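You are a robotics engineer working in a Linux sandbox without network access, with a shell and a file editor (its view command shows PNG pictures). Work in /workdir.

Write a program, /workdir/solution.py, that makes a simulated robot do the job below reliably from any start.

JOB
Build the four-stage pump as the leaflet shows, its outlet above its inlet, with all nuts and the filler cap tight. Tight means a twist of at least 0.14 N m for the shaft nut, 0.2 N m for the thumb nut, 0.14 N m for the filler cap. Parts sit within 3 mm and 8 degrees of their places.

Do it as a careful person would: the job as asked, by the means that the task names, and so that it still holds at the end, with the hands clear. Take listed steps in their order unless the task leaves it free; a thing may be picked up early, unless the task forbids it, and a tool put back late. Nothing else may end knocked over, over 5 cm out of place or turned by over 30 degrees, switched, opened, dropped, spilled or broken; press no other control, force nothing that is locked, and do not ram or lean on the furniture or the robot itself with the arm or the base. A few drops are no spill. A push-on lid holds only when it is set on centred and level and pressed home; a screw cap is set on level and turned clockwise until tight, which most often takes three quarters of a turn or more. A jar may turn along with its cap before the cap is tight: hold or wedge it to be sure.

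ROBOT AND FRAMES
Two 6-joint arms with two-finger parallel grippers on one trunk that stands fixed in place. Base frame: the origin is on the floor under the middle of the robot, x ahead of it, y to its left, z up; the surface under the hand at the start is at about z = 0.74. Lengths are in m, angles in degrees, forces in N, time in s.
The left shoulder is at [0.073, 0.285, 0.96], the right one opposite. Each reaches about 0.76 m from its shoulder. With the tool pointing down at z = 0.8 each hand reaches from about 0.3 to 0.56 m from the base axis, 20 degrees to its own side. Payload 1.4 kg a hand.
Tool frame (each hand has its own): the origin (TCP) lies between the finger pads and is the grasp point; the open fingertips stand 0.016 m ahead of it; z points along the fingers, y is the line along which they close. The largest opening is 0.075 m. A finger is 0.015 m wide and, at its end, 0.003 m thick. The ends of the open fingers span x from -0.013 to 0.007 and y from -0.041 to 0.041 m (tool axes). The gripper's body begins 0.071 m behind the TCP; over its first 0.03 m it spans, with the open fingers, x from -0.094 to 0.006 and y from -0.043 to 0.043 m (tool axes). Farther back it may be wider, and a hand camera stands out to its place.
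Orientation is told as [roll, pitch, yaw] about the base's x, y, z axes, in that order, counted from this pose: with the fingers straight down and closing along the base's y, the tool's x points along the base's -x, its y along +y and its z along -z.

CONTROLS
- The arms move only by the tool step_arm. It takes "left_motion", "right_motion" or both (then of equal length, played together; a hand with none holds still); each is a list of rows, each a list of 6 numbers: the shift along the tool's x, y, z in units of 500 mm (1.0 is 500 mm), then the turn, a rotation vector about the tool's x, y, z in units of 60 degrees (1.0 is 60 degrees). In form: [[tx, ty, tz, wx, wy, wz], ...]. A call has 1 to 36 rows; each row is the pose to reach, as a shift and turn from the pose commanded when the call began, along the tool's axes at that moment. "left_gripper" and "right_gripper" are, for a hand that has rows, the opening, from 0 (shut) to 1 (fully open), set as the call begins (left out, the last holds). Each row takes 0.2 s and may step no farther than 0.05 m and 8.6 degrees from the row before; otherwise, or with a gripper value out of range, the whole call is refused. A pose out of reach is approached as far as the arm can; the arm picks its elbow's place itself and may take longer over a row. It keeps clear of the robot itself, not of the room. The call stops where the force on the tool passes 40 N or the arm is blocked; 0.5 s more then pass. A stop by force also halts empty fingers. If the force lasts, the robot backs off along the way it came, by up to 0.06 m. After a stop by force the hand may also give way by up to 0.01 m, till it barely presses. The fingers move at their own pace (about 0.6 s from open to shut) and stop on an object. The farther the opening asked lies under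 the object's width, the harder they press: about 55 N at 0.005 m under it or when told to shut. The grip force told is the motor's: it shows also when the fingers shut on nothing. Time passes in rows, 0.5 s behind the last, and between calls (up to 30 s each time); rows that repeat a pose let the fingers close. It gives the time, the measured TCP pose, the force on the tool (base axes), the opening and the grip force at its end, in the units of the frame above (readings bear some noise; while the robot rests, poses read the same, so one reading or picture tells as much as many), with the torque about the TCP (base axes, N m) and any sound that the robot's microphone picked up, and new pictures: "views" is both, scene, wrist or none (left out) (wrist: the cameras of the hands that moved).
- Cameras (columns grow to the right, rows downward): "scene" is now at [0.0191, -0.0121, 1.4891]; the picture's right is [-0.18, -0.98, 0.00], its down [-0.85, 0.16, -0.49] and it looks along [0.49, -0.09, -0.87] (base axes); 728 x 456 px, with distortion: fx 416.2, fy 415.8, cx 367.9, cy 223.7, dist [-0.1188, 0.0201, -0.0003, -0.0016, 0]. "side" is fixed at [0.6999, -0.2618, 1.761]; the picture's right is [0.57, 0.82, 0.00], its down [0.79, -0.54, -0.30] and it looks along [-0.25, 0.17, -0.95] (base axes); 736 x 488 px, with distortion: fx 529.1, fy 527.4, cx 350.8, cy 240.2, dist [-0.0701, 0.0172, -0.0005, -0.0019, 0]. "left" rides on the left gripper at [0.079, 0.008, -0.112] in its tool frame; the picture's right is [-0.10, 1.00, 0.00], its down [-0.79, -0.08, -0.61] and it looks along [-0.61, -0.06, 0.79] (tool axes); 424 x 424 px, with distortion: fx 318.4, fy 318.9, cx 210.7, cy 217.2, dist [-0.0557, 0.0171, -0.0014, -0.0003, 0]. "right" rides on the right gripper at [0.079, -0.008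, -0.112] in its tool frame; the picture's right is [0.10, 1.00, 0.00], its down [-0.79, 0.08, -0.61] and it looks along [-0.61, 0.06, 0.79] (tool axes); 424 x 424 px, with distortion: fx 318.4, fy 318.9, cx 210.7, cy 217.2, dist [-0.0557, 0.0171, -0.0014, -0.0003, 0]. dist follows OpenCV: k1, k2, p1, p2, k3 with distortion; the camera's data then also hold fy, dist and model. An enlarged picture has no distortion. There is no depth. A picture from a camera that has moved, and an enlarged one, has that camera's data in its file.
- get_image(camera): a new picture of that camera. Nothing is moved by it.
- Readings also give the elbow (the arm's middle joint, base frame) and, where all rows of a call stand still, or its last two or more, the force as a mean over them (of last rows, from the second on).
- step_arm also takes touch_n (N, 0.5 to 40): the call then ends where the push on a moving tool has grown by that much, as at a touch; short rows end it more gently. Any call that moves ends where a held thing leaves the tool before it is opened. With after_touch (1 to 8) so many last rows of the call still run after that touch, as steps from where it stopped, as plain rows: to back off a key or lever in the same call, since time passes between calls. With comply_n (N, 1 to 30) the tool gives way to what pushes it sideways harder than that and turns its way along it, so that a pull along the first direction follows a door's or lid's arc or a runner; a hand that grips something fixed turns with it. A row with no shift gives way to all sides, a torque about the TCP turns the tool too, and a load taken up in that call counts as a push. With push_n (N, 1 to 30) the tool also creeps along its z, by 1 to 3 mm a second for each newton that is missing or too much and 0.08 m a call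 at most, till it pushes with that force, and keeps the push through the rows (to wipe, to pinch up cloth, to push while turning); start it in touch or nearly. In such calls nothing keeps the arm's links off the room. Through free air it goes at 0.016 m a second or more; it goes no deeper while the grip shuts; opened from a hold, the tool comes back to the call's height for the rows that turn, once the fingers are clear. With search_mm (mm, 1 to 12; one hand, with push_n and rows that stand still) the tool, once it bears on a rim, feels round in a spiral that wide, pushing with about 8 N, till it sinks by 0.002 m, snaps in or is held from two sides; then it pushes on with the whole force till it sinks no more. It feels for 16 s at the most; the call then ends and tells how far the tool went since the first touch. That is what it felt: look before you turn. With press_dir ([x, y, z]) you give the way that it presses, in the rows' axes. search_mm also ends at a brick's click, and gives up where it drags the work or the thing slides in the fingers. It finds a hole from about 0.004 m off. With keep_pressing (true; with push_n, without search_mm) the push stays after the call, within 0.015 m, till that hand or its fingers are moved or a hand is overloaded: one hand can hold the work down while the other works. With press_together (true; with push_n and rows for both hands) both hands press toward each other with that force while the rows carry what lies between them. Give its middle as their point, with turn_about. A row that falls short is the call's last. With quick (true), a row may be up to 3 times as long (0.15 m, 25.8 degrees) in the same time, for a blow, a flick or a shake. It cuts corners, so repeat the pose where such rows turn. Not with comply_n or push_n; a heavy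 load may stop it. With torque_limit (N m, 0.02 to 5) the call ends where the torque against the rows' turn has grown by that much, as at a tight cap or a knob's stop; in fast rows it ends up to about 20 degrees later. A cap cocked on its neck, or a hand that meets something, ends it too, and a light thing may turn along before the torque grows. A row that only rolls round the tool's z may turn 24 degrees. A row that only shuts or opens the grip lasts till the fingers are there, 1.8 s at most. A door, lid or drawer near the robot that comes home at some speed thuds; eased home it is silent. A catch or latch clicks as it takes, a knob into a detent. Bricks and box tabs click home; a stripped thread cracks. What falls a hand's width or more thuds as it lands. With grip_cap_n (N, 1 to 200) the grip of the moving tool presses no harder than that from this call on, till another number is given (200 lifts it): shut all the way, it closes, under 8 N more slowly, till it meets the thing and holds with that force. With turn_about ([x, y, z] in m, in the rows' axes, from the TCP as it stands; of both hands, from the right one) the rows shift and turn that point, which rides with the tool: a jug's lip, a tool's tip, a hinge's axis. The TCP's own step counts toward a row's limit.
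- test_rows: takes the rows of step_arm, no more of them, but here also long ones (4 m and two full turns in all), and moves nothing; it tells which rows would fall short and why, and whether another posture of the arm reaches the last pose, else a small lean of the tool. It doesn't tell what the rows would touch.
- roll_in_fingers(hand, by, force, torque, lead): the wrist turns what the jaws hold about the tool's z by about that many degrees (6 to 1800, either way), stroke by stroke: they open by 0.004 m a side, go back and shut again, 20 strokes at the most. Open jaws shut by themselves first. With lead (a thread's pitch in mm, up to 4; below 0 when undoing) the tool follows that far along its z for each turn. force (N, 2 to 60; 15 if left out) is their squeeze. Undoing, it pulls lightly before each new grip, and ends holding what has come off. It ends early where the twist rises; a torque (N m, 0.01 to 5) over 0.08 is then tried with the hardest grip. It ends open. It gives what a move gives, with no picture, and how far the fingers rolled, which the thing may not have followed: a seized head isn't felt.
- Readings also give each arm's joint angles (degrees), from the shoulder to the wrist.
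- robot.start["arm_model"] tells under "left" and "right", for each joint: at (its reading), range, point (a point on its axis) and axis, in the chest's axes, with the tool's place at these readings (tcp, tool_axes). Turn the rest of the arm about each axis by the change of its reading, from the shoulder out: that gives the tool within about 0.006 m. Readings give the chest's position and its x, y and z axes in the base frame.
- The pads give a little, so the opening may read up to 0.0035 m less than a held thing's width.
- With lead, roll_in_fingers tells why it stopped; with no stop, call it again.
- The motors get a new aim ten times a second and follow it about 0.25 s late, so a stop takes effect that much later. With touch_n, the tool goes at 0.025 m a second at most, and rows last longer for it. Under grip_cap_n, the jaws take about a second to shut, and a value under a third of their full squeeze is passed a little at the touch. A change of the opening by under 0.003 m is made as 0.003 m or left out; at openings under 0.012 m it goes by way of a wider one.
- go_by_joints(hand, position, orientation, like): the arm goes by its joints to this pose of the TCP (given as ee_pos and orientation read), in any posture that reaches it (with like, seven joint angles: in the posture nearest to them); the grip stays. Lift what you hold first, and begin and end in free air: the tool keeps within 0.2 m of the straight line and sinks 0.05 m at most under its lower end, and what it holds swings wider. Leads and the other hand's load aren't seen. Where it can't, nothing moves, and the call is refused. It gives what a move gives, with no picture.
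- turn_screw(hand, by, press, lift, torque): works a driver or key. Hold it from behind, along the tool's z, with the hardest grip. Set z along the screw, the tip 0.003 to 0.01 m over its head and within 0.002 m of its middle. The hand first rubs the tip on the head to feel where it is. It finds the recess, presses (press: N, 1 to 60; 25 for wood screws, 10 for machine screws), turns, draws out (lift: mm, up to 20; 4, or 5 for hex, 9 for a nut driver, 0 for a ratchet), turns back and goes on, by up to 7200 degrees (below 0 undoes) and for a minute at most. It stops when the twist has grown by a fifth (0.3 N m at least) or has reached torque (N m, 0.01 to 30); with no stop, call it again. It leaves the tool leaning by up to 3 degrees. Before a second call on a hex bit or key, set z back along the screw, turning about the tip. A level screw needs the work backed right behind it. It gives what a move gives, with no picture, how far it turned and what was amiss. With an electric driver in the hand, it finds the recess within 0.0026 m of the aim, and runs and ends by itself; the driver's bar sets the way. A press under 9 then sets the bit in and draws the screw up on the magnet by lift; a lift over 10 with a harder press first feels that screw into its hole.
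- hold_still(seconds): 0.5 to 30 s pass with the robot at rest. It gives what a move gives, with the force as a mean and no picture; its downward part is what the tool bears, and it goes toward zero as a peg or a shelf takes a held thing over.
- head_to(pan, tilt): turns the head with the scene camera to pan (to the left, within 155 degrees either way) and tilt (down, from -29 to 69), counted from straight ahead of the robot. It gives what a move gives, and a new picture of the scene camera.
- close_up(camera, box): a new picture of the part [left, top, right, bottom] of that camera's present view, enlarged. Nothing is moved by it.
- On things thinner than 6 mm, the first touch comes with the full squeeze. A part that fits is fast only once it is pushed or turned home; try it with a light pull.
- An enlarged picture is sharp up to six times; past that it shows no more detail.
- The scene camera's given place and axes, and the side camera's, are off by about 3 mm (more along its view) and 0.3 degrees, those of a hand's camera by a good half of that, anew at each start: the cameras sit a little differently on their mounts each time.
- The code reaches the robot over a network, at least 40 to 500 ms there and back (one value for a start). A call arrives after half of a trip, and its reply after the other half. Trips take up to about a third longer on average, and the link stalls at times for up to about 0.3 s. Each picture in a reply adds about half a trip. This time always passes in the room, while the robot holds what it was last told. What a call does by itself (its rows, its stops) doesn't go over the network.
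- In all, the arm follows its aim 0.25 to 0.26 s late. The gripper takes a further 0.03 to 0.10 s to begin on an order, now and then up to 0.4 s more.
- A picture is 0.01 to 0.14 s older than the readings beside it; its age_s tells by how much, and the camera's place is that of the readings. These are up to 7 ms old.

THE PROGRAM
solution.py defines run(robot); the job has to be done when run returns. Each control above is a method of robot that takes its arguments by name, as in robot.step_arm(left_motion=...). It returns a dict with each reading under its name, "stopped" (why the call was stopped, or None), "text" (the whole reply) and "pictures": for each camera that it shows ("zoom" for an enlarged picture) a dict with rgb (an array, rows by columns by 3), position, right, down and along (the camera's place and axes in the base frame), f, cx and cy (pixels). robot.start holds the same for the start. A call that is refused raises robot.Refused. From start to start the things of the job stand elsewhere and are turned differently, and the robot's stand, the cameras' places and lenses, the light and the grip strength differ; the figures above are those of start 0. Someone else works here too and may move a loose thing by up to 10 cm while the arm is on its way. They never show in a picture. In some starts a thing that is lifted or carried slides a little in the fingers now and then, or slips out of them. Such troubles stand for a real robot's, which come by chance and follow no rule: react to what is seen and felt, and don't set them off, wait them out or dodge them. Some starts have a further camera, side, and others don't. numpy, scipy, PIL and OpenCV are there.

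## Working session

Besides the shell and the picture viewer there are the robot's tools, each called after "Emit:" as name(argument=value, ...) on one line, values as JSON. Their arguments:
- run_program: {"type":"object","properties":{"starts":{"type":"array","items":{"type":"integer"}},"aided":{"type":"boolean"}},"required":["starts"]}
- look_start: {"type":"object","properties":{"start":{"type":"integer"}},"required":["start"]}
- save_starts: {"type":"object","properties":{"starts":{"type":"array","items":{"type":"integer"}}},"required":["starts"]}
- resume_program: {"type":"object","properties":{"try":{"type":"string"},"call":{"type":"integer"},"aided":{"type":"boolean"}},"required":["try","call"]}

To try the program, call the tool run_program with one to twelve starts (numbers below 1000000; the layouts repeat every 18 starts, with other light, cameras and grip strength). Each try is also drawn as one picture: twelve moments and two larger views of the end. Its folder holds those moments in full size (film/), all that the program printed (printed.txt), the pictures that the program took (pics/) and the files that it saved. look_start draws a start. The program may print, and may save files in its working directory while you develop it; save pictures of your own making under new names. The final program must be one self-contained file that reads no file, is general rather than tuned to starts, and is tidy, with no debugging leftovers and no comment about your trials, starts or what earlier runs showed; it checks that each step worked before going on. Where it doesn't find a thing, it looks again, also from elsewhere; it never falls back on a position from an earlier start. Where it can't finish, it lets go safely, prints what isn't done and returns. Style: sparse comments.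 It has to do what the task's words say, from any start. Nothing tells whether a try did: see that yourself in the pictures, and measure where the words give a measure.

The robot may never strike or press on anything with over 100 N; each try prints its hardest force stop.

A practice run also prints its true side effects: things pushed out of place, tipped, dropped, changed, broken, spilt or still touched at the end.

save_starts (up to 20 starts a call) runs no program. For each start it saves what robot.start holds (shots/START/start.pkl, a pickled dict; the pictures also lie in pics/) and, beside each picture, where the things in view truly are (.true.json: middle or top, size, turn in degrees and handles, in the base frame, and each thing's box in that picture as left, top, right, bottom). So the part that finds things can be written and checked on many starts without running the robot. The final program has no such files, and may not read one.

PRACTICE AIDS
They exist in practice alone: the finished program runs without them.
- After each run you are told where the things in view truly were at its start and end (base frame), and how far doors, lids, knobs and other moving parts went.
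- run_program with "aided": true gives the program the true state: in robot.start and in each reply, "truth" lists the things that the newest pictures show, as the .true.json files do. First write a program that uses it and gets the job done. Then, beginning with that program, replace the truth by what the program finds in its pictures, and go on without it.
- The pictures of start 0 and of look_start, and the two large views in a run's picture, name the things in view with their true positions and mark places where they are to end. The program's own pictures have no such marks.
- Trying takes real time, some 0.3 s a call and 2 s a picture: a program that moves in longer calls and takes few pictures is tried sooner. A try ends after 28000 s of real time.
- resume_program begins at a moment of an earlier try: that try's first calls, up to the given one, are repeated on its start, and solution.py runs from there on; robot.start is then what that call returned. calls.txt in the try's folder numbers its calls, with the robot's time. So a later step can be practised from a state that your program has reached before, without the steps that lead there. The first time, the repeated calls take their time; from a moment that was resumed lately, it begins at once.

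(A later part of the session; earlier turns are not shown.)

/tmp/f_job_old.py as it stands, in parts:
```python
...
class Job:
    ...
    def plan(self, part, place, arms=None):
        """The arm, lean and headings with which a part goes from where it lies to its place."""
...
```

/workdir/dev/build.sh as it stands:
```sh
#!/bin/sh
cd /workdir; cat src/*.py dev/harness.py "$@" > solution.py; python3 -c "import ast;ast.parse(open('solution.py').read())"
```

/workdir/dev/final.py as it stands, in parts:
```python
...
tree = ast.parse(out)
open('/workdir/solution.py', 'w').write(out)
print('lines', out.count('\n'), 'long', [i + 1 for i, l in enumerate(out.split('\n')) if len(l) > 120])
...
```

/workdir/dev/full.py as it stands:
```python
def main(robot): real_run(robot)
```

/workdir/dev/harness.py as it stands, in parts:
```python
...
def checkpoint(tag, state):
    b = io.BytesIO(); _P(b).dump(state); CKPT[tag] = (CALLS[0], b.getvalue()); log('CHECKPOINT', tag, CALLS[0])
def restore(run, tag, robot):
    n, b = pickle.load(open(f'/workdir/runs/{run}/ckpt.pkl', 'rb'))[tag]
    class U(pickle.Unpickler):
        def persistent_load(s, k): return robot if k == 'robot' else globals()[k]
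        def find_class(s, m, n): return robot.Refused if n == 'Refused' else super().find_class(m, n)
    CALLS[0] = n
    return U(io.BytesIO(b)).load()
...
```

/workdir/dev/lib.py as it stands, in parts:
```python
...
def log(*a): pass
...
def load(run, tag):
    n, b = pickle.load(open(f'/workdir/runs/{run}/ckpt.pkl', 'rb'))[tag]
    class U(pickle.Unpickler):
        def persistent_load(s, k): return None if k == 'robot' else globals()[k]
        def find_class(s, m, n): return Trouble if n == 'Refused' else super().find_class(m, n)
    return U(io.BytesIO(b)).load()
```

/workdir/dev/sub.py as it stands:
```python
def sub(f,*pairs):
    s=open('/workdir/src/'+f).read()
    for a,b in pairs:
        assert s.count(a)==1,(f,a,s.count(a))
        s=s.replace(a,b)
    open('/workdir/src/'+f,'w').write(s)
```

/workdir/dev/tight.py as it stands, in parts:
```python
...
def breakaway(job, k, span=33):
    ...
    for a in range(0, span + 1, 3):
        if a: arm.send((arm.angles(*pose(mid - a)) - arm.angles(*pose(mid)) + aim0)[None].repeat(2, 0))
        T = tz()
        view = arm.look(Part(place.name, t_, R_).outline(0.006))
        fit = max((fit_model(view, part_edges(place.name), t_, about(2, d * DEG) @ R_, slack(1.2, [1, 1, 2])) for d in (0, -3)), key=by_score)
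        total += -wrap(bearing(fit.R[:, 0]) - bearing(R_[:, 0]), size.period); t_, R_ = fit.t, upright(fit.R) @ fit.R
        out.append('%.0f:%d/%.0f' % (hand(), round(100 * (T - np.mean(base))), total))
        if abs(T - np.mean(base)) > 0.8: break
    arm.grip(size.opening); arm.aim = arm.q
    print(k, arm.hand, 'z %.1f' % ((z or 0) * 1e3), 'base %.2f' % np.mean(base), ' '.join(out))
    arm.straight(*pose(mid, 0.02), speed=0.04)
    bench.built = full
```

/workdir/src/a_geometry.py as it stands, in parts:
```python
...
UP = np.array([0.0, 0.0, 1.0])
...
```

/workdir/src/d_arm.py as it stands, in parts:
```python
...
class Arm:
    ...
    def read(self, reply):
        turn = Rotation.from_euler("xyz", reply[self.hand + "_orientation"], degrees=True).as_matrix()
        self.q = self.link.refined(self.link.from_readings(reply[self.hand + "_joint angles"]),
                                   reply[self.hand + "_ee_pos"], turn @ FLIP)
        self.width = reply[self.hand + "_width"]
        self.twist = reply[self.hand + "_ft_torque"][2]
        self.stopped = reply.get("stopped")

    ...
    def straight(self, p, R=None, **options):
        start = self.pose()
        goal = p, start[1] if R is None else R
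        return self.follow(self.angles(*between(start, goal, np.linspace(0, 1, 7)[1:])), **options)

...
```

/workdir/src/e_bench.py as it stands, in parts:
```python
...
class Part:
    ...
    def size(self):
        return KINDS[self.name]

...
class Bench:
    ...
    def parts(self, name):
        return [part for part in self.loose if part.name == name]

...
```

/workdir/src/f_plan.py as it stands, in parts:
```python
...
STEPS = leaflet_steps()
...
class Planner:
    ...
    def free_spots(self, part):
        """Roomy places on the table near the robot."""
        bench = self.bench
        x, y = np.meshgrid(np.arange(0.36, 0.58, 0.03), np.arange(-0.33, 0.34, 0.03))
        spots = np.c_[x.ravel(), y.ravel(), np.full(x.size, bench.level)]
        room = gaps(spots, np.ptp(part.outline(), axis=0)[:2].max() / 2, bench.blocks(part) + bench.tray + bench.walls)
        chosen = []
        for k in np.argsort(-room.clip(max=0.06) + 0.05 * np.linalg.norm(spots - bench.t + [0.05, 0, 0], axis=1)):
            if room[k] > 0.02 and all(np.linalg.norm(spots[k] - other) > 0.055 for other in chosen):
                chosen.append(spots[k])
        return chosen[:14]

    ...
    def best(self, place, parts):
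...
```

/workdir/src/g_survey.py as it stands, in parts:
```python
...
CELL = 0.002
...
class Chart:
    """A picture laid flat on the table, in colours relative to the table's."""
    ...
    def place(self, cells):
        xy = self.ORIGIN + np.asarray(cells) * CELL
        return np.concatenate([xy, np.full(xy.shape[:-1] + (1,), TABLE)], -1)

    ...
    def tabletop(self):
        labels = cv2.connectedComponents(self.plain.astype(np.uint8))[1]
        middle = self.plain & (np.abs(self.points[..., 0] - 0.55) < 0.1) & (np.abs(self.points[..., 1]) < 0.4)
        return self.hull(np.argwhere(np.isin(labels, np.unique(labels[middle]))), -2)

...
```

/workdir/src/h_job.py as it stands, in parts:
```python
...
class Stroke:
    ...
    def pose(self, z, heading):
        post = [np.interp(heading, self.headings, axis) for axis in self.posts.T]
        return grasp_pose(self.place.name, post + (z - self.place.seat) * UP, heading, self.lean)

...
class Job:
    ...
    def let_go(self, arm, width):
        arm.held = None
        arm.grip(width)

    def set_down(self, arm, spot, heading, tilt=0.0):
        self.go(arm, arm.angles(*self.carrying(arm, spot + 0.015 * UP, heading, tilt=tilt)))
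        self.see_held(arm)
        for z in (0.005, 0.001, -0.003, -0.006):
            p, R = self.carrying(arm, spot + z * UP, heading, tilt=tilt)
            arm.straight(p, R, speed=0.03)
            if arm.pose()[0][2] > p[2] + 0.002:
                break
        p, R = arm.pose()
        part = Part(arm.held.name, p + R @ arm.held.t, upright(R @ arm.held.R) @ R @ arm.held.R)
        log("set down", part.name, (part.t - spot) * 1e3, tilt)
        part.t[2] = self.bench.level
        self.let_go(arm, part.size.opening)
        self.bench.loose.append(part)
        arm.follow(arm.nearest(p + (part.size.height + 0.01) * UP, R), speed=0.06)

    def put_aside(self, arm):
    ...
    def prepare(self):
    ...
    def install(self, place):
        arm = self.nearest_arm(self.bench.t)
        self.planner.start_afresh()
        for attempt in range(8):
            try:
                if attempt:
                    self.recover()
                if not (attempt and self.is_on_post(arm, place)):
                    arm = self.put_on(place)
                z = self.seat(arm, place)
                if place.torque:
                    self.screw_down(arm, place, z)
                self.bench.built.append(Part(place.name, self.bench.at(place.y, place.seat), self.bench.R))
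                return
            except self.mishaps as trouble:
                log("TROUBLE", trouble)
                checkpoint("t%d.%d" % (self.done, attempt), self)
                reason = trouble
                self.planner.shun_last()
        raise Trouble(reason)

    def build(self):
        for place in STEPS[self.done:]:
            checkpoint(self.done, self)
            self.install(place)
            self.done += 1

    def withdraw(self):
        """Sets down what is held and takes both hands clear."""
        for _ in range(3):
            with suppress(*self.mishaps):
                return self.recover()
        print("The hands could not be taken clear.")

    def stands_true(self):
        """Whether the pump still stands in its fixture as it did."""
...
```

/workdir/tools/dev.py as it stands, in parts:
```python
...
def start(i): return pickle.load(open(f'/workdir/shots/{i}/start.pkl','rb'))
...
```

View /tmp/a.png

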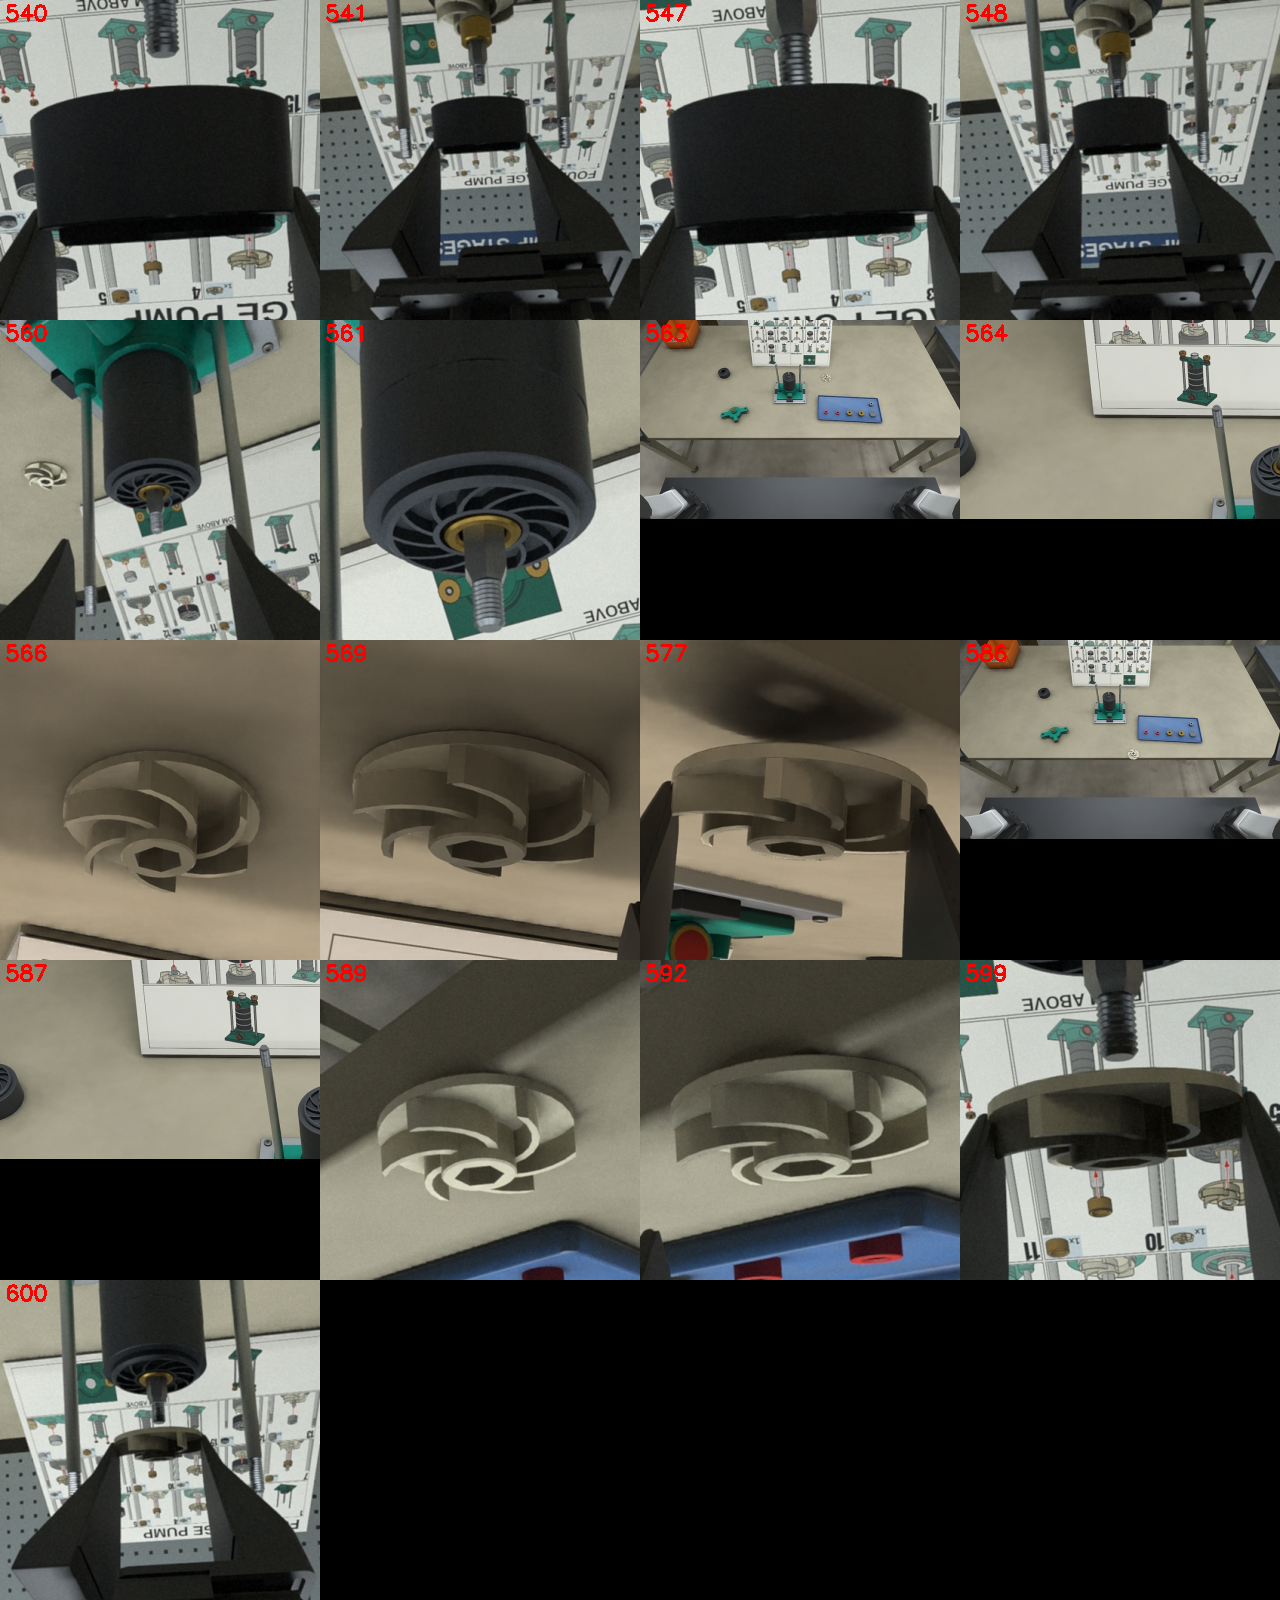

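```bash
cd /workdir; grep -l "force on the tool\|40 N\|overload" runs/*/log.txt | tail; for f in $(grep -l "set down" runs/03[5-9]*/log.txt runs/04*/log.txt); do echo "$f: $(grep -E "set down|step_arm stopped.*force" $f | cut -c1-110 | tr '\n' ';')"; done; sed -n 125,190p src/e_bench.py; grep -n "tabletop\|walls" src/*.py
```

```text
runs/019_start0/log.txt
runs/028_start125/log.txt
runs/030_start125/log.txt
runs/033_start206/log.txt
runs/033_start213/log.txt
runs/039_start221/log.txt:  125   173 set down impeller [0.89 2.18 1.34] 0.0; 269   387 set down impeller [0.99 2.57 1.67] 0.0; 530   766 set down impeller [1.31 3.03 1.43] 0.0; 776  1205 set down head [-3.29  0.16  1.53] 0.0;
runs/039_start222/log.txt:  236   356 set down impeller [-0.57 -1.36  1.22] 0.0;
runs/039_start224/log.txt:  260   374 set down impeller [ 0.41 -0.33 -0.69] 0.0; 502   700 set down impeller [ 1.16  0.43 -0.66] 0.0;
runs/039_start225/log.txt:  250   336 set down impeller [1.26 1.63 0.77] 0.0; 413   559 set down impeller [2.32 1.22 0.58] 0.0; 552   751 set down impeller [ 2.67 -1.87  0.66] 0.0;
runs/039_start228/log.txt:  242   391 set down impeller [-0.98 -1.12  2.18] 0.0;
runs/039_start232/log.txt:  108   143 set down impeller [-1.58 -0.27 -2.  ] 0.0; 244   343 set down impeller [ 1.46  0.51 -0.43] 0.0; 389   553 set down impeller [0.47 2.14 1.24] 0.0; 533   755 set down impeller [0.26 2.46 1.25] 0.0; 561   798 set down impeller [0.63 1.12 1.31] 0; 786  1199 set down head [-1.95  0.41  1.32] 0.0;
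runs/039_start233/log.txt:  122   168 set down impeller [ 0.61  0.39 -0.27] 0.0; 272   396 set down impeller [ 0.31  0.77 -0.01] 0.0; 803  1259 set down diffuser [2.98 2.82 1.24] 0.0;
runs/045_start233/log.txt:  112   157 set down impeller [1.2  0.37 0.07] 0.0; 270   398 set down impeller [ 0.17 -0.29 -0.29] 0.0; 890  1370 set down diffuser [2.04 1.93 0.91] 0.0;
runs/045_start330/log.txt:  117   152 set down impeller [-0.78  0.1   1.27] 0.0;1221  1983 set down diffuser [ 1.09 -1.09 10.48] 0;
runs/045_start332/log.txt:  271   403 set down impeller [2.19 0.66 1.68] 0.0; 517   750 set down impeller [3.56 3.77 2.86] 0.0;
runs/045_start333/log.txt:  242   368 set down impeller [2.94 2.34 1.94] 0.0; 379   579 set down impeller [1.71 1.48 1.86] 0.0; 505   777 set down impeller [ 2.29 -1.73 -0.18] 0.0;
runs/045_start336/log.txt:  229   308 set down impeller [-0.45 -1.13  2.81] 0.0;
        """Edge model of the pump as far as it is built."""
        solids = self.solids()
        large = [((part.t - self.t) @ self.R, part_edges(part.name))
                 for part in self.built if part.name in ("diffuser", "head")]

        def edges(eye):
            parts = [model(eye - t) + np.r_[t, np.zeros(8)] for t, model in large[-2:]]
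            return unhidden(np.vstack([base_edges(eye)] + parts), eye, *solids)
        return edges

    def edges_of(self, part, pump):
        """Edge model of a part on the pump, without what the pump hides."""
        t, R = (part.t - pump.t) @ pump.R, pump.R.T @ part.R
        cylinders, boxes = (np.vstack(pair) for pair in zip(base_solids(), self.solids()))

        def edges(eye):
            E = part_edges(part.name)(eye)
            return unhidden(np.c_[t + E[:, :3] @ R.T, E], t + R @ eye, cylinders, boxes, 0.001)[:, 3:]
        return edges

    def outlines(self):
        """Corner points of convex pieces that make up the pump."""
        d = PUMP
        pieces = [box_points([0, 0, 9], [d.fixture_x, d.fixture_y, 9]), box_points([0, 0, 35], [28, 30, 22]),
                  box_points([0, 0, d.shaft_top / 2], [5, 5, d.shaft_top / 2])]
        pieces += [box_points([0, s * d.rod_y, d.rod_top / 2], [4, 4, d.rod_top / 2]) for s in (-1, 1)]
        return [self.t + piece * MM @ self.R.T for piece in pieces] + [part.outline() for part in self.built]

    def blocks(self, without=None):
        d, yaw = PUMP, self.yaw
        pump = [[0, 0, d.fixture_x, d.fixture_y, 0, 22], [0, 0, 0, 0, d.body_r, d.ring_top], [-30, 0, 20, 13, 0, 48],
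                [0, 0, 0, 0, d.hex_r, d.shaft_top]] + [[0, s * d.rod_y, 0, 0, 4, d.rod_top] for s in (-1, 1)]
        blocks = [[*(self.t + self.R @ [x, y, 0])[:2], long, wide, yaw, r, self.level + top]
                  for x, y, long, wide, r, top in np.array(pump) * MM]
        return blocks + [b for part in self.loose + self.built if part is not without for b in part.blocks()]

    def clearance(self, arm, p, R, width, without=None, load=None):
        """Least gap round the hand and the forearm; the fingers may come close to the table and the tray."""
        balls = hand_balls(round(width / MM))
        if load is not None:
            balls = np.vstack([balls, load])
        points = p[..., None, :] + balls[:, :3] @ np.swapaxes(R, -1, -2)
        low, high = points.reshape(-1, 3).min(0) - 0.07, points.reshape(-1, 3).max(0) + 0.07
        blocks = self.blocks(without)
        near = [b for b in blocks if b[6] > low[2] and ((low[:2] - 0.08 < b[:2]) & (b[:2] < high[:2] + 0.08)).all()]
        forearm = np.nan_to_num(arm.forearm(p, R), nan=2.0)
        floor = self.tray + [[0, 0, 9, 9, 0, 0, self.level]]
        return np.min([gaps(points[..., FINGER_BALLS:, :], balls[FINGER_BALLS:, 3], floor).min(-1),
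                       gaps(points, balls[:, 3], near + self.walls + OWN_BODY).min(-1),
                       gaps(forearm, 0.048, [b for b in blocks if b[6] > self.level + 0.1]).min(-1)], axis=0)

    def strain(self, arm, p, R, width, without=None, load=None, least=0.003):
        """Cost of poses from their nearness to joint limits and to things; infinite where they can't be had."""
        q = arm.angles(p, R)
        margin = arm.link.margin(q)
        cost = np.full(margin.shape, np.inf)
        ok = margin > 1.0
        if ok.any():
            gap = self.clearance(arm, np.broadcast_to(p, ok.shape + (3,))[ok], R[ok], width, without, load)
            stretch = np.exp(-(q[ok, 2] / DEG + 45) / 18)
            nearness = 3 * np.exp(-margin[ok] / 3) + 6 * np.exp(-np.abs(gap) / 0.005)
            cost[ok] = np.where(gap > least, nearness + stretch, np.inf)
        return cost
src/c_models.py:32:# Turned parts: rims as (radius, height, the half that shows), walls as (radius, low, high), knurl as (lobes, depth).
src/c_models.py:62:    rims, walls, knurl = TURNED[kind]
src/c_models.py:64:    edges = [flanks([0, 0], r, low, high, eye, n=int(high - low) // 2 + 2) for r, low, high in walls]
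src/e_bench.py:101:        self.loose, self.built, self.tray, self.walls = [], [], [], []
src/e_bench.py:102:        self.tabletop = None
src/e_bench.py:173:                       gaps(points, balls[:, 3], near + self.walls + OWN_BODY).min(-1),
src/f_plan.py:117:        room = gaps(spots, np.ptp(part.outline(), axis=0)[:2].max() / 2, bench.blocks(part) + bench.tray + bench.walls)
src/g_survey.py:85:    def tabletop(self):
src/g_survey.py:155:            bench.tabletop, bench.tray = chart.tabletop(), chart.tray() or bench.tray
src/g_survey.py:156:            bench.walls = bench.walls or chart.leaflet()
src/g_survey.py:157:        self.seen = chart.valid & bench.tabletop
src/g_survey.py:158:        for block in bench.walls + OWN_BODY[:1] * isinstance(camera, HeadCamera):
```

```bash
cd /workdir; grep -B6 -A3 "force on the tool\|40 N" runs/033_start206/log.txt | cut -c1-230; sed -n 45,100p src/g_survey.py; sed -n 145,207p src/g_survey.py; python3 - <<'E'
import pickle,numpy as np,glob
np.set_printoptions(precision=1,suppress=True,linewidth=200)
# largest force readings per run, and where
for d in sorted(glob.glob('/workdir/runs/039_*')+glob.glob('/workdir/runs/045_*')):
    R=pickle.load(open(d+'/raw.pkl','rb')); L=open(d+'/log.txt').read().split('\n')
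    F=[(np.linalg.norm(r[2][h+'_ft_force']),r[0],h) for r in R for h in('left','right') if h+'_ft_force' in r[2]]
    F.sort(reverse=True); out=[]; seen=[]
    for f,c,h in F:
        if any(abs(c-s)<12 for s in seen): continue
        seen.append(c); nxt=next((l for l in L if l[:4].strip().isdigit() and int(l[:4])>=c),'')
        out.append('%.0f@%d %s'%(f,c,' '.join(nxt.split()[2:5])))
        if len(out)==3: break
    print(d[-12:],' | '.join(out))
E
```

```text
1484  2472 identify [ 0.76 -0.13] 7 None 0.42
1484  2472 go left spare 18.7 [43.7  47.69 46.83]
1486  2480 sight collar 0.90 [ 2.77  0.73 -0.87] [ 0.08  0.07 49.6 ]
1486  2480 plan collar left {'cost': 4.95, 'lean': 47.5, 'pick': -5.26, 'place': -20.26, 'lowest': 0.173}
1486  2480 go left spare 2.0 [10.27 35.65 10.27]
1488  2482 sight collar 0.81 [-0.32  0.81 -0.17] [ 0.04 -0.08 49.61]
1495  2493    >> step_arm stopped in row 1 (left hand): the force on the tool passed its limit at 40 N (the readings are from after the stop); the commanded pose is now the measured one stops so far: 1, the hardest at 40 N | stopp
1495  2493 gripped collar miss 1.6 width 16.7 [ 0.11 -0.66  1.45] [ 1.  -0.5  0.3]
1496  2495    >> step_arm None stops so far: 1, the hardest at 40 N
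1496  2495 go left spare 2.0 [10.03 21.39 10.03]
1497  2499    >> step_arm None stops so far: 1, the hardest at 40 N
1499  2499 held collar 0.47 [-7.3  -0.06 -5.46] [ 0.29  4.55 -0.38]
1499  2499 TROUBLE the collar has slid in the fingers
1499  2499 CHECKPOINT t15.0 1499
class Chart:
    """A picture laid flat on the table, in colours relative to the table's."""

    ORIGIN = np.array([0.14, -0.58])
    SHAPE = (370, 580)

    def __init__(self, view):
        self.view = view
        self.points = self.place(np.stack(np.indices(self.SHAPE), -1))
        self.valid = view.shows(self.points)
        colours = tint(view.sample(self.points))
        self.table = np.median(colours[self.valid & (np.abs(self.points[..., 0] - 0.52) < 0.2)], axis=0)
        self.colours = colours - self.table
        self.light, self.red, self.blue = np.moveaxis(self.colours, -1, 0)
        self.green = self.valid & (self.red < -0.6)
        self.bluish = self.valid & (self.blue - self.red > 0.38) & ~self.green
        like_table = self.valid & (np.abs(self.light) < 0.35) & (np.abs(self.blue - self.red) < 0.07)
        self.plain = morphed(like_table, cv2.MORPH_OPEN, 3)

    def place(self, cells):
        xy = self.ORIGIN + np.asarray(cells) * CELL
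        return np.concatenate([xy, np.full(xy.shape[:-1] + (1,), TABLE)], -1)

    def hull(self, cells, grow=0):
        mask = np.zeros(self.SHAPE, np.uint8)
        if len(cells) > 2:
            cv2.fillConvexPoly(mask, cv2.convexHull(np.round(cells[:, ::-1]).astype(np.int32)), 1)
        return morphed(mask, cv2.MORPH_DILATE if grow > 0 else cv2.MORPH_ERODE, abs(grow))

    def shade(self, points, grow=1):
        """The cells that a convex thing hides."""
        rays = points - self.view.p
        hits = self.view.p[:2] + rays[:, :2] * (TABLE - self.view.p[2]) / rays[:, 2:].clip(max=-0.02)
        return self.hull((hits - self.ORIGIN) / CELL, grow)

    def footprint(self, block, grow):
        x, y, long, wide, yaw, _, top = block
        corners = box_points(0, [long, wide, (top - TABLE) / 2]) @ about(2, yaw * DEG).T
        return self.shade([x, y, (TABLE + top) / 2] + corners, grow)

    def tabletop(self):
        labels = cv2.connectedComponents(self.plain.astype(np.uint8))[1]
        middle = self.plain & (np.abs(self.points[..., 0] - 0.55) < 0.1) & (np.abs(self.points[..., 1]) < 0.4)
        return self.hull(np.argwhere(np.isin(labels, np.unique(labels[middle]))), -2)

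    def tray(self):
        cells = largest(self.bluish)
        if len(cells) < 2000:
            return []
        top = TABLE + 0.012
        rim = self.view.on_level(self.view.pixel(self.place(cells)), top - 0.006)[:, :2]
        middle, sides, yaw = cv2.minAreaRect(rim.astype(np.float32))
        return [[*middle, *np.divide(sides, 2), yaw, 0, top]]

    def leaflet(self):
        """A wall along the foot of the leaflet's stand."""
    raise Trouble("the pump's base is not in sight")


class Survey:
    """Brings the list of loose parts up to date from one camera's view."""

    def __init__(self, bench, camera, points=None):
        self.bench, self.camera = bench, camera
        self.chart = chart = Chart(camera.look(WHOLE_TABLE if points is None else points))
        if points is None:
            bench.tabletop, bench.tray = chart.tabletop(), chart.tray() or bench.tray
            bench.walls = bench.walls or chart.leaflet()
        self.seen = chart.valid & bench.tabletop
        for block in bench.walls + OWN_BODY[:1] * isinstance(camera, HeadCamera):
            self.seen &= ~chart.footprint(block, 2)
        for solid in bench.outlines():
            self.seen &= ~chart.shade(solid, 2)
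        self.covered = chart.things(self.seen, bench.tray)
        bench.loose = [part for part in bench.loose if self.still_there(part)]
        for part in bench.loose:
            self.covered &= ~chart.shade(part.outline(), 3)
        for _ in range(30):
            depth = cv2.distanceTransform(self.covered.astype(np.uint8), cv2.DIST_L2, 5) * CELL
            cell = np.unravel_index(depth.argmax(), depth.shape)
            if depth[cell] < 0.0065:
                break
            self.identify(chart.place(cell), depth[cell])

    def still_there(self, part):
        top = part.t + part.size.radius * toward(np.arange(0, 360, 45)) + min(part.size.height, 0.024) * UP
        cells = self.chart.shade(top, 0)
        return (cells & self.seen).sum() < 0.4 * cells.sum() + 1 or self.covered[cells & self.seen].mean() > 0.5

    def identify(self, spot, radius):
        """Looks closely at a patch and lists the part whose edges and colour fit it best."""
        bench, chart = self.bench, self.chart
        view = self.camera.look(box_points(spot, [0.05, 0.05, 0.02]))
        for solid in bench.outlines():
            view.cover(solid)
        in_tray = bench.tray and gaps(spot + 0.005 * UP, 0, bench.tray) < 0
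        doubt = self.camera.uncertainty(spot)
        best, rating = None, 0.42
        for name, size in KINDS.items():
            if not 0.25 * size.radius < radius < 1.5 * size.radius + 0.008:
                continue
            t = chart.view.on_level(chart.view.pixel(spot), TABLE + size.height / 2)
            t[2] = TABLE + 0.0035 * bool(in_tray)
            rim = 0.78 * size.radius * toward(np.arange(0, 360, 15)) + min(size.height, 0.028) * UP
            if name == "head" and not (chart.green & chart.shade(t + rim)).any():
                continue
            shift = 3 + 150 * radius + 500 * max(size.radius - radius, 0)
            B = widened(doubt @ doubt.T, [shift, shift, 0.3], [0.1, 0.1, 5])
            yaws = np.arange(0, size.period, 10) if size.period < 360 or name == "head" else [0]
            fit = max((fit_model(view, part_edges(name), t, about(2, yaw * DEG), B, 2) for yaw in yaws), key=by_score)
            hue = (np.median(tint(view.sample(fit.t + rim[None]))[0], axis=0) - chart.table)[1:]
            score = fit.score - 0.3 * np.linalg.norm(hue - size.hue)
            if score > rating:
                best, rating = Part(name, fit.t, upright(fit.R) @ fit.R), score
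        log("identify", spot[:2], "%.0f" % (radius * 1e3), best and best.name, "%.2f" % rating)
        self.covered &= ~chart.shade(spot + (radius + 0.004) * toward(np.arange(0, 360, 30)))
        if best:
            self.covered &= ~chart.shade(best.outline(), 3)
            bench.loose = [part for part in bench.loose if np.linalg.norm(part.t - best.t) > best.size.radius] + [best]
039_start218 18@1002 stroke z 183.2 | 17@1024 pump 0.63 [ | 16@121 lined up 0.6
039_start220 15@1248 stroke z 182.8 | 15@1081 stroke z 183.8 | 15@1186 held cap 0.72
039_start221 15@521 gripped impeller miss | 15@1121 stroke z 182.5 | 14@1078 stroke z 186.4
039_start222 16@923 stroke z 187.1 | 16@552 stroke z 149.5 | 16@984 >> step_arm stopped
039_start224 19@1154 stroke z 186.0 | 18@589 stroke z 148.7 | 18@727 stroke z 143.7
039_start225 19@1248 stroke z 184.7 | 19@794 sight diffuser 0.72 | 19@1204 stroke z 188.2
039_start226 17@587 sight diffuser 0.76 | 16@930 pump 0.62 [0.89 | 16@874 pump 0.65 [1.48
039_start228 17@957 stroke z 181.5 | 17@913 stroke z 185.7 | 16@897 stroke z 187.5
039_start230 18@758 stroke z 143.0 | 18@996 stroke z 188.5 | 18@697 stroke z 145.0
039_start231 17@574 stroke z 148.6 | 16@1093 >> step_arm stopped | 16@612 pump 0.55 [
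039_start232 16@551 gripped impeller miss | 16@1113 stroke z 184.2 | 14@1062 go left spare
039_start233 19@520 sight impeller 0.62 | 19@639 stroke z 148.4 | 19@711 stroke z 143.9
045_start233 19@751 stroke z 144.6 | 19@1152 stroke z 187.0 | 19@782 pump 0.61 [0.87
045_start307 18@1523 stroke z 183.5 | 18@674 stroke z 142.7 | 18@1145 stroke z 187.9
045_start326 18@1167 >> step_arm stopped | 18@1136 stroke z 183.8 | 17@591 stroke z 147.4
045_start330 17@1720 stroke z 182.0 | 16@608 stroke z 149.8 | 16@662 stroke z 143.6
045_start332 18@702 stroke z 145.6 | 18@673 stroke z 146.7 | 18@1334 stroke z 186.3
045_start333 19@888 TROUBLE the fingers | 19@969 sight diffuser 0.72 | 18@860 TROUBLE the fingers
045_start336 17@1018 stroke z 187.0 | 17@1078 stroke z 181.0 | 16@1040 stroke z 184.9
045_start339 17@1153 stroke z 188.4 | 17@582 stroke z 149.4 | 16@562 go right spare
```

```bash
cd /workdir; cat > solution.py <<'E'
def run(robot):
    print(robot.start["text"][:1500])
E
```

```text
(no output)
```

Emit:
resume_program(try="048_start350", call=582)

```text
start 350: the program ran to its end; ended at 866 s after 0 calls; force stops 1, the hardest at 40 N; side effects: none; picture: runs/049_start350/film.png
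truly, at the start (base frame, m): shaft seal middle [0.527, -0.122, 0.749], turned -93.0 degrees; impeller middle [0.685, -0.139, 0.746], turned 148.0 degrees; shaft sleeve middle [0.523, -0.175, 0.75], turned -93.0 degrees; diffuser middle [0.659, 0.218, 0.754], turned -31.0 degrees; impeller middle [0.618, -0.243, 0.746], turned -174.0 degrees; shaft sleeve middle [0.52, -0.228, 0.75], turned -93.0 degrees; diffuser middle [0.429, 0.116, 0.754], turned -5.0 degrees; impeller middle [0.481, -0.027, 0.746], turned 123.0 degrees; shaft sleeve middle [0.517, -0.281, 0.75], turned -93.0 degrees; diffuser middle [0.573, 0.336, 0.754], turned -47.0 degrees; impeller middle [0.737, -0.278, 0.746], turned -41.0 degrees; diffuser middle [0.712, 0.402, 0.754], turned -122.0 degrees; outlet head middle [0.459, 0.295, 0.76], turned -73.0 degrees; rod collar middle [0.472, -0.119, 0.748], turned -93.0 degrees; rod collar middle [0.469, -0.172, 0.748], turned -93.0 degrees; shaft nut middle [0.514, -0.334, 0.751], turned -93.0 degrees
truly, at the end (base frame, m): shaft seal middle [0.589, 0.05, 0.791], turned -62.0 degrees; impeller middle [0.365, -0.056, 0.746], turned 173.0 degrees; shaft sleeve middle [0.589, 0.05, 0.815], turned -53.0 degrees; diffuser middle [0.588, 0.05, 0.854], turned -34.0 degrees; impeller middle [0.589, 0.05, 0.827], turned -90.0 degrees; shaft sleeve middle [0.589, 0.05, 0.863], turned -85.0 degrees; diffuser middle [0.589, 0.05, 0.806], turned 20.0 degrees; impeller middle [0.589, 0.05, 0.803], turned 150.0 degrees; shaft sleeve middle [0.589, 0.05, 0.839], turned -79.0 degrees; diffuser middle [0.589, 0.05, 0.83], turned -53.0 degrees; impeller middle [0.589, 0.05, 0.851], turned -30.0 degrees; diffuser middle [0.712, 0.402, 0.754], turned -122.0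 degrees; outlet head middle [0.459, 0.295, 0.76], turned -73.0 degrees; rod collar middle [0.472, -0.119, 0.748], turned -93.0 degrees; rod collar middle [0.469, -0.172, 0.748], turned -93.0 degrees; shaft nut middle [0.514, -0.334, 0.751], turned -93.0 degrees
clock: 865.8
left_ee_pos: [0.2197, 0.4696, 0.9805]
left_orientation: [-0.1, -19.9, 29.9]
left_ft_force: [-0.3, 0.1, -0.9]
left_mean force: [0.75, 0.37, -0.11]
left_ft_torque: [0.01, 0.03, 0.01]
left_width: 0.0638
left_gripper_force: 0.0
left_joint angles: [-47.9, -17.1, 0.0, 118.7, 59.4, 83.9, -17.0]
left_elbow: [0.021, 0.2569, 1.2119]
right_ee_pos: [0.3557, -0.0549, 0.7611]
right_orientation: [7.0, -46.5, 32.3]
right_ft_force: [0.5, 0.4, -1.0]
right_mean force: [-3.26, -1.27, 6.87]
right_ft_torque: [0.03, -0.01, 0.02]
right_width: 0.0575
right_gripper_force: 0.1
right_joint angles: [38.0, 28.6, 0.0, 143.6, -39.1, 87.2, 4.0]
right_elbow: [0.175, -0.2099, 1.192]
right joints allow a turn about the tool's z of: [110.0, -120.0]
chest position: [-0.0002, 0.0, 0.9602]
chest axes: [[1.0, 0.0, 0.0], [0.0, 1.0, 0.0], [0.0, 0.0, 1.0]]
head pan, tilt: [-0.1, 56.0]
stops so far: 1, the hardest at 40 N
stopped in row 1 (right hand): the force on the tool passed its limit at 40 N (the readings are from after the stop); the commanded pose is now the measured one
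```

```bash
cd /workdir; cp bak/final_048.py solution.py; cat runs/049_start350/printed.txt
```

```text
clock: 865.8
left_ee_pos: [0.2197, 0.4696, 0.9805]
left_orientation: [-0.1, -19.9, 29.9]
left_ft_force: [-0.3, 0.1, -0.9]
left_mean force: [0.75, 0.37, -0.11]
left_ft_torque: [0.01, 0.03, 0.01]
left_width: 0.0638
left_gripper_force: 0.0
left_joint angles: [-47.9, -17.1, 0.0, 118.7, 59.4, 83.9, -17.0]
left_elbow: [0.021, 0.2569, 1.2119]
right_ee_pos: [0.3557, -0.0549, 0.7611]
right_orientation: [7.0, -46.5, 32.3]
right_ft_force: [0.5, 0.4, -1.0]
right_mean force: [-3.26, -1.27, 6.87]
right_ft_torque: [0.03, -0.01, 0.02]
right_width: 0.0575
right_gripper_force: 0.1
right_joint angles: [38.0, 28.6, 0.0, 143.6, -39.1, 87.2, 4.0]
right_elbow: [0.175, -0.2099, 1.192]
right joints allow a turn about the tool's z of: [110.0, -120.0]
chest position: [-0.0002, 0.0, 0.9602]
chest axes: [[1.0, 0.0, 0.0], [0.0, 1.0, 0.0], [0.0, 0.0, 1.0]]
head pan, tilt: [-0.1, 56.0]
stops so far: 1, the hardest at 40 N
stopped in row 1 (right hand): the force on the tool passed its limit at 40 N (the readings are from after the stop); the commanded pose is now the measured one
```

```bash
cd /workdir; grep -n "^CELL\|^def morphed" -A4 src/g_survey.py | head -20; python3 - <<'E'
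exec(open('/workdir/dev/sub.py').read())
sub('h_job.py',("""        part.t[2] = self.bench.level
        self.let_go(arm, part.size.opening)
""","""        part.t[2] = self.bench.level
        arm.straight(p + 0.0005 * UP, R, speed=0.03)
        log("eased", (arm.pose()[0] - p) * 1e3)
        self.let_go(arm, part.size.opening)
"""),
("""                reason = trouble
""","""                print("Setback with the %s: %s." % (place.name, trouble))
                reason = trouble
"""))
sub('f_plan.py',('''        """Roomy places on the table near the robot."""''','''        """Roomy places near the robot, well inside the table's edge."""'''),
("""        chosen = []
""","""        room *= bench.tabletop[tuple(((spots[:, :2] - [0.05, 0] - Chart.ORIGIN) / CELL).astype(int).T)]
        chosen = []
"""))
E
dev/build.sh dev/full.py; cat dev/lib.py | head -30; cat > /tmp/t.py <<'E'
import pickle,io,numpy as np,sys
from types import SimpleNamespace
src=open('/workdir/solution.py').read(); exec(src)
for run_ in ('045_start332','045_start233','045_start333','045_start307','045_start336'):
    rb=SimpleNamespace(Refused=Exception)
    job=restore(run_,1,rb); b=job.bench
    xs=np.flatnonzero(b.tabletop[:,290])*CELL+Chart.ORIGIN[0]
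    print(run_,b.t,b.tabletop.dtype,xs[0],xs[-1])
    for name in('impeller','head'):
        if b.parts(name): print(name,[tuple(np.round(s[:2],2).tolist()) for s in job.planner.free_spots(b.parts(name)[0])])
    for k in (1,4,13):
        try:
            j=restore(run_,k,rb); place=STEPS[k]; plan=j.planner.best(place,j.bench.parts(place.name)); print('  ',k,place.name,plan.arm.hand,'%.2f'%plan.cost,plan.spot)
        except Exception as e: print('  ',k,repr(e))
E
cd /tmp && python3 /tmp/t.py
```

```text
7:CELL = 0.002
8-
9-
10-def largest(mask):
11-    """Cells (row, column) of the largest patch of a mask."""
--
20:def morphed(mask, how, radius):
21-    return cv2.morphologyEx(mask.astype(np.uint8), how, disc(radius)) > 0
22-
23-
24-def tint(rgb):
import glob, pickle, sys, time
for f in sorted(glob.glob('/workdir/src/*.py')): exec(compile(open(f).read(), f, 'exec'))
np.set_printoptions(precision=4, suppress=True, linewidth=200)
def as_view(d):
    v = View(dict(position=d['p'], right=d['R'][:, 0], down=d['R'][:, 1], along=d['R'][:, 2], f=d['f'][0], fy=d['f'][1], cx=d['c'][0], cy=d['c'][1], rgb=cv2.imdecode(d['png'], 1)))
    v.mask = cv2.imdecode(d['mask'], 0); v.d = d
    return v
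def kept(pattern, tag=None):
    out = []
    for f in sorted(glob.glob(f'/workdir/runs/{pattern}/kept.pkl')):
        for d in pickle.load(open(f, 'rb')):
            d['run'] = f.split('/')[-2]
            if tag is None or d['tag'] == tag or (isinstance(tag, tuple) and d['tag'] in tag): out.append(d)
    return out
def drawn(v, *models, scale=1, gamma=1, label=None):
    im = cv2.resize((255 * (v.rgb / 255.) ** gamma).astype(np.uint8), None, fx=scale, fy=scale, interpolation=cv2.INTER_CUBIC if scale >= 1 else cv2.INTER_AREA)
    for k, (model, t, R) in enumerate(models):
        cam = v.seen_from(t, R); E = model(cam[0]); E = E[v.shows(E[:, :3], cam)]
        for q in v.pixel(E[:, :3], cam): cv2.circle(im, tuple(np.round(((q + .5) * scale - .5) * 16).astype(int)), 16, [(255, 255, 0), (255, 0, 255), (0, 255, 255)][k % 3], -1, cv2.LINE_AA, 4)
    if label: cv2.putText(im, label, (3, 13), 0, .45, (0, 0, 0), 3); cv2.putText(im, label, (3, 13), 0, .45, (255, 255, 255), 1)
    return im
def show(ims, cols, out='/tmp/m.png'):
    h = max(i.shape[0] for i in ims); w = max(i.shape[1] for i in ims); rows = -(-len(ims) // cols)
    W = np.zeros((rows * h, cols * w, 3), np.uint8)
    for k, i in enumerate(ims): W[k // cols * h:k // cols * h + i.shape[0], k % cols * w:k % cols * w + i.shape[1]] = i
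    cv2.imwrite(out, W[:, :, ::-1])

# ---- bundle fit of dimensions
_unhidden = unhidden
class Replay:
045_start332 [0.59 0.05 0.74] bool 0.358 0.878
impeller [(0.57, 0.24), (0.42, 0.21), (0.42, 0.03), (0.51, 0.18), (0.57, 0.18), (0.48, 0.06)]
head [(0.42, 0.27), (0.42, 0.33), (0.48, 0.24), (0.54, 0.21)]
   1 impeller left 7.79 None
   4 impeller right 0.54 [ 0.42 -0.    0.74]
   13 head left 1.41 None
045_start233 [0.59 0.1  0.74] bool 0.354 0.878
impeller [(0.45, 0.24), (0.57, -0.33), (0.45, 0.18), (0.51, 0.24), (0.42, 0.3), (0.57, -0.18), (0.48, 0.3)]
head [(0.42, 0.21), (0.42, 0.12), (0.42, 0.27)]
   1 impeller right 1.15 [0.45 0.18 0.74]
   4 impeller right 1.17 [0.45 0.18 0.74]
   13 head left 3.29 None
045_start333 [0.54 0.05 0.74] bool 0.30800000000000005 0.878
impeller [(0.36, 0.21), (0.36, 0.27), (0.36, 0.33), (0.42, 0.18), (0.57, 0.18), (0.57, 0.27), (0.36, -0.03), (0.42, 0.24)]
head [(0.36, 0.27), (0.39, 0.33), (0.36, 0.21), (0.57, 0.33), (0.45, 0.33), (0.51, 0.33)]
   1 impeller left 7.58 None
   4 impeller right 0.80 [ 0.36 -0.    0.74]
   13 KeyError(13)
045_start307 [ 0.48 -0.    0.74] bool 0.25 0.878
impeller [(0.54, -0.33), (0.51, 0.15), (0.45, 0.15), (0.36, 0.09), (0.57, 0.3), (0.51, -0.27), (0.51, -0.15), (0.45, 0.33), (0.57, 0.12), (0.51, 0.33), (0.39, 0.15), (0.57, -0.12), (0.48, -0.21)]
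head [(0.36, 0.18), (0.36, 0.24), (0.36, 0.12), (0.42, 0.15), (0.51, 0.15)]
   1 impeller left 7.41 None
   4 impeller right 6.51 None
   13 head left 1.20 None
045_start336 [0.49 0.09 0.74] bool 0.258 0.878
impeller [(0.57, 0.27), (0.54, 0.33), (0.36, 0.09), (0.36, 0.03), (0.36, 0.15), (0.51, -0.18), (0.36, 0.21), (0.48, -0.06), (0.57, -0.18), (0.57, -0.03), (0.48, 0.33), (0.51, -0.33), (0.57, -0.33)]
head [(0.45, 0.3), (0.51, 0.3), (0.36, 0.24), (0.57, 0.27)]
   1 impeller left 6.07 None
   4 impeller right 0.28 [0.36 0.03 0.74]
   13 head left 3.63 None
```

```bash
cd /workdir; python3 - <<'E'
exec(open('/workdir/dev/sub.py').read())
sub('f_plan.py',("np.arange(0.36, 0.58, 0.03)","np.arange(0.36, 0.59, 0.02)"),("- [0.05, 0] - Chart.ORIGIN","- [0.04, 0] - Chart.ORIGIN"))
E
dev/build.sh dev/full.py; (cd /tmp && python3 /tmp/t.py | cut -c1-200); cat > /tmp/m.py <<'E'
def main(robot):
    job = Job(robot); job.prepare(); job.build(); job.withdraw(); print('stands', job.stands_true()); checkpoint('end', job)
    for k in (17, 16, 18): breakaway(job, k, 27)
    job.withdraw()
E
sed -i 's/arm.grip(size.opening); arm.aim = arm.q$/arm.grip(size.opening); arm.aim = aim0 + arm.angles(*pose(mid - a)) - arm.angles(*pose(mid)) if not arm.adrift else arm.aim/' dev/tight.py; grep -n "arm.aim" dev/tight.py; dev/build.sh dev/tight.py /tmp/m.py
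```

```text
045_start332 [0.59 0.05 0.74] bool 0.358 0.878
impeller [(0.56, 0.21), (0.4, 0.21), (0.4, -0.0), (0.5, 0.18), (0.48, 0.06), (0.54, 0.27), (0.4, 0.33)]
head [(0.44, 0.27), (0.42, 0.33), (0.5, 0.24)]
   1 impeller left 7.79 None
   4 impeller right 0.54 [ 0.4  -0.    0.74]
   13 head left 1.41 None
045_start233 [0.59 0.1  0.74] bool 0.354 0.878
impeller [(0.46, 0.24), (0.4, 0.24), (0.4, 0.3), (0.46, 0.18), (0.58, -0.18), (0.58, -0.12), (0.56, -0.33), (0.58, -0.06), (0.48, 0.3)]
head [(0.4, 0.15), (0.4, 0.21), (0.46, 0.24), (0.42, 0.09), (0.4, 0.27)]
   1 impeller right 0.74 [ 0.58 -0.06  0.74]
   4 impeller right 1.23 [0.46 0.18 0.74]
   13 head left 3.29 None
045_start333 [0.54 0.05 0.74] bool 0.30800000000000005 0.878
impeller [(0.38, 0.21), (0.38, 0.27), (0.36, 0.33), (0.58, 0.27), (0.58, 0.18), (0.36, -0.03), (0.36, -0.33), (0.58, -0.09), (0.44, 0.15), (0.36, -0.27), (0.58, 0.33), (0.36, -0.21)]
head [(0.36, 0.27), (0.4, 0.33), (0.58, 0.33), (0.36, 0.21), (0.46, 0.33), (0.52, 0.33)]
   1 impeller left 7.58 None
   4 impeller right 0.80 [ 0.36 -0.    0.74]
   13 KeyError(13)
045_start307 [ 0.48 -0.    0.74] bool 0.25 0.878
impeller [(0.54, -0.33), (0.44, 0.15), (0.5, 0.15), (0.56, 0.3), (0.36, 0.09), (0.5, -0.15), (0.5, -0.27), (0.58, 0.12), (0.5, 0.33), (0.58, -0.12), (0.48, -0.21), (0.44, 0.33)]
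head [(0.36, 0.18), (0.36, 0.24), (0.36, 0.12), (0.42, 0.15), (0.52, -0.3)]
   1 impeller left 7.41 None
   4 impeller right 6.51 None
   13 head left 1.20 None
045_start336 [0.49 0.09 0.74] bool 0.258 0.878
impeller [(0.56, 0.27), (0.54, 0.33), (0.36, 0.09), (0.36, 0.03), (0.36, 0.15), (0.5, -0.18), (0.58, -0.18), (0.36, 0.21), (0.48, -0.06), (0.58, -0.03), (0.48, 0.33), (0.52, -0.33), (0.58, -0.33)]
head [(0.46, 0.3), (0.52, 0.3), (0.4, 0.27), (0.58, 0.27)]
   1 impeller left 6.07 None
   4 impeller right 0.28 [0.36 0.03 0.74]
   13 head left 3.63 None
36:    arm.grip(size.squeeze); out = []; total = 0; aim0 = arm.aim
45:    arm.grip(size.opening); arm.aim = aim0 + arm.angles(*pose(mid - a)) - arm.angles(*pose(mid)) if not arm.adrift else arm.aim
```

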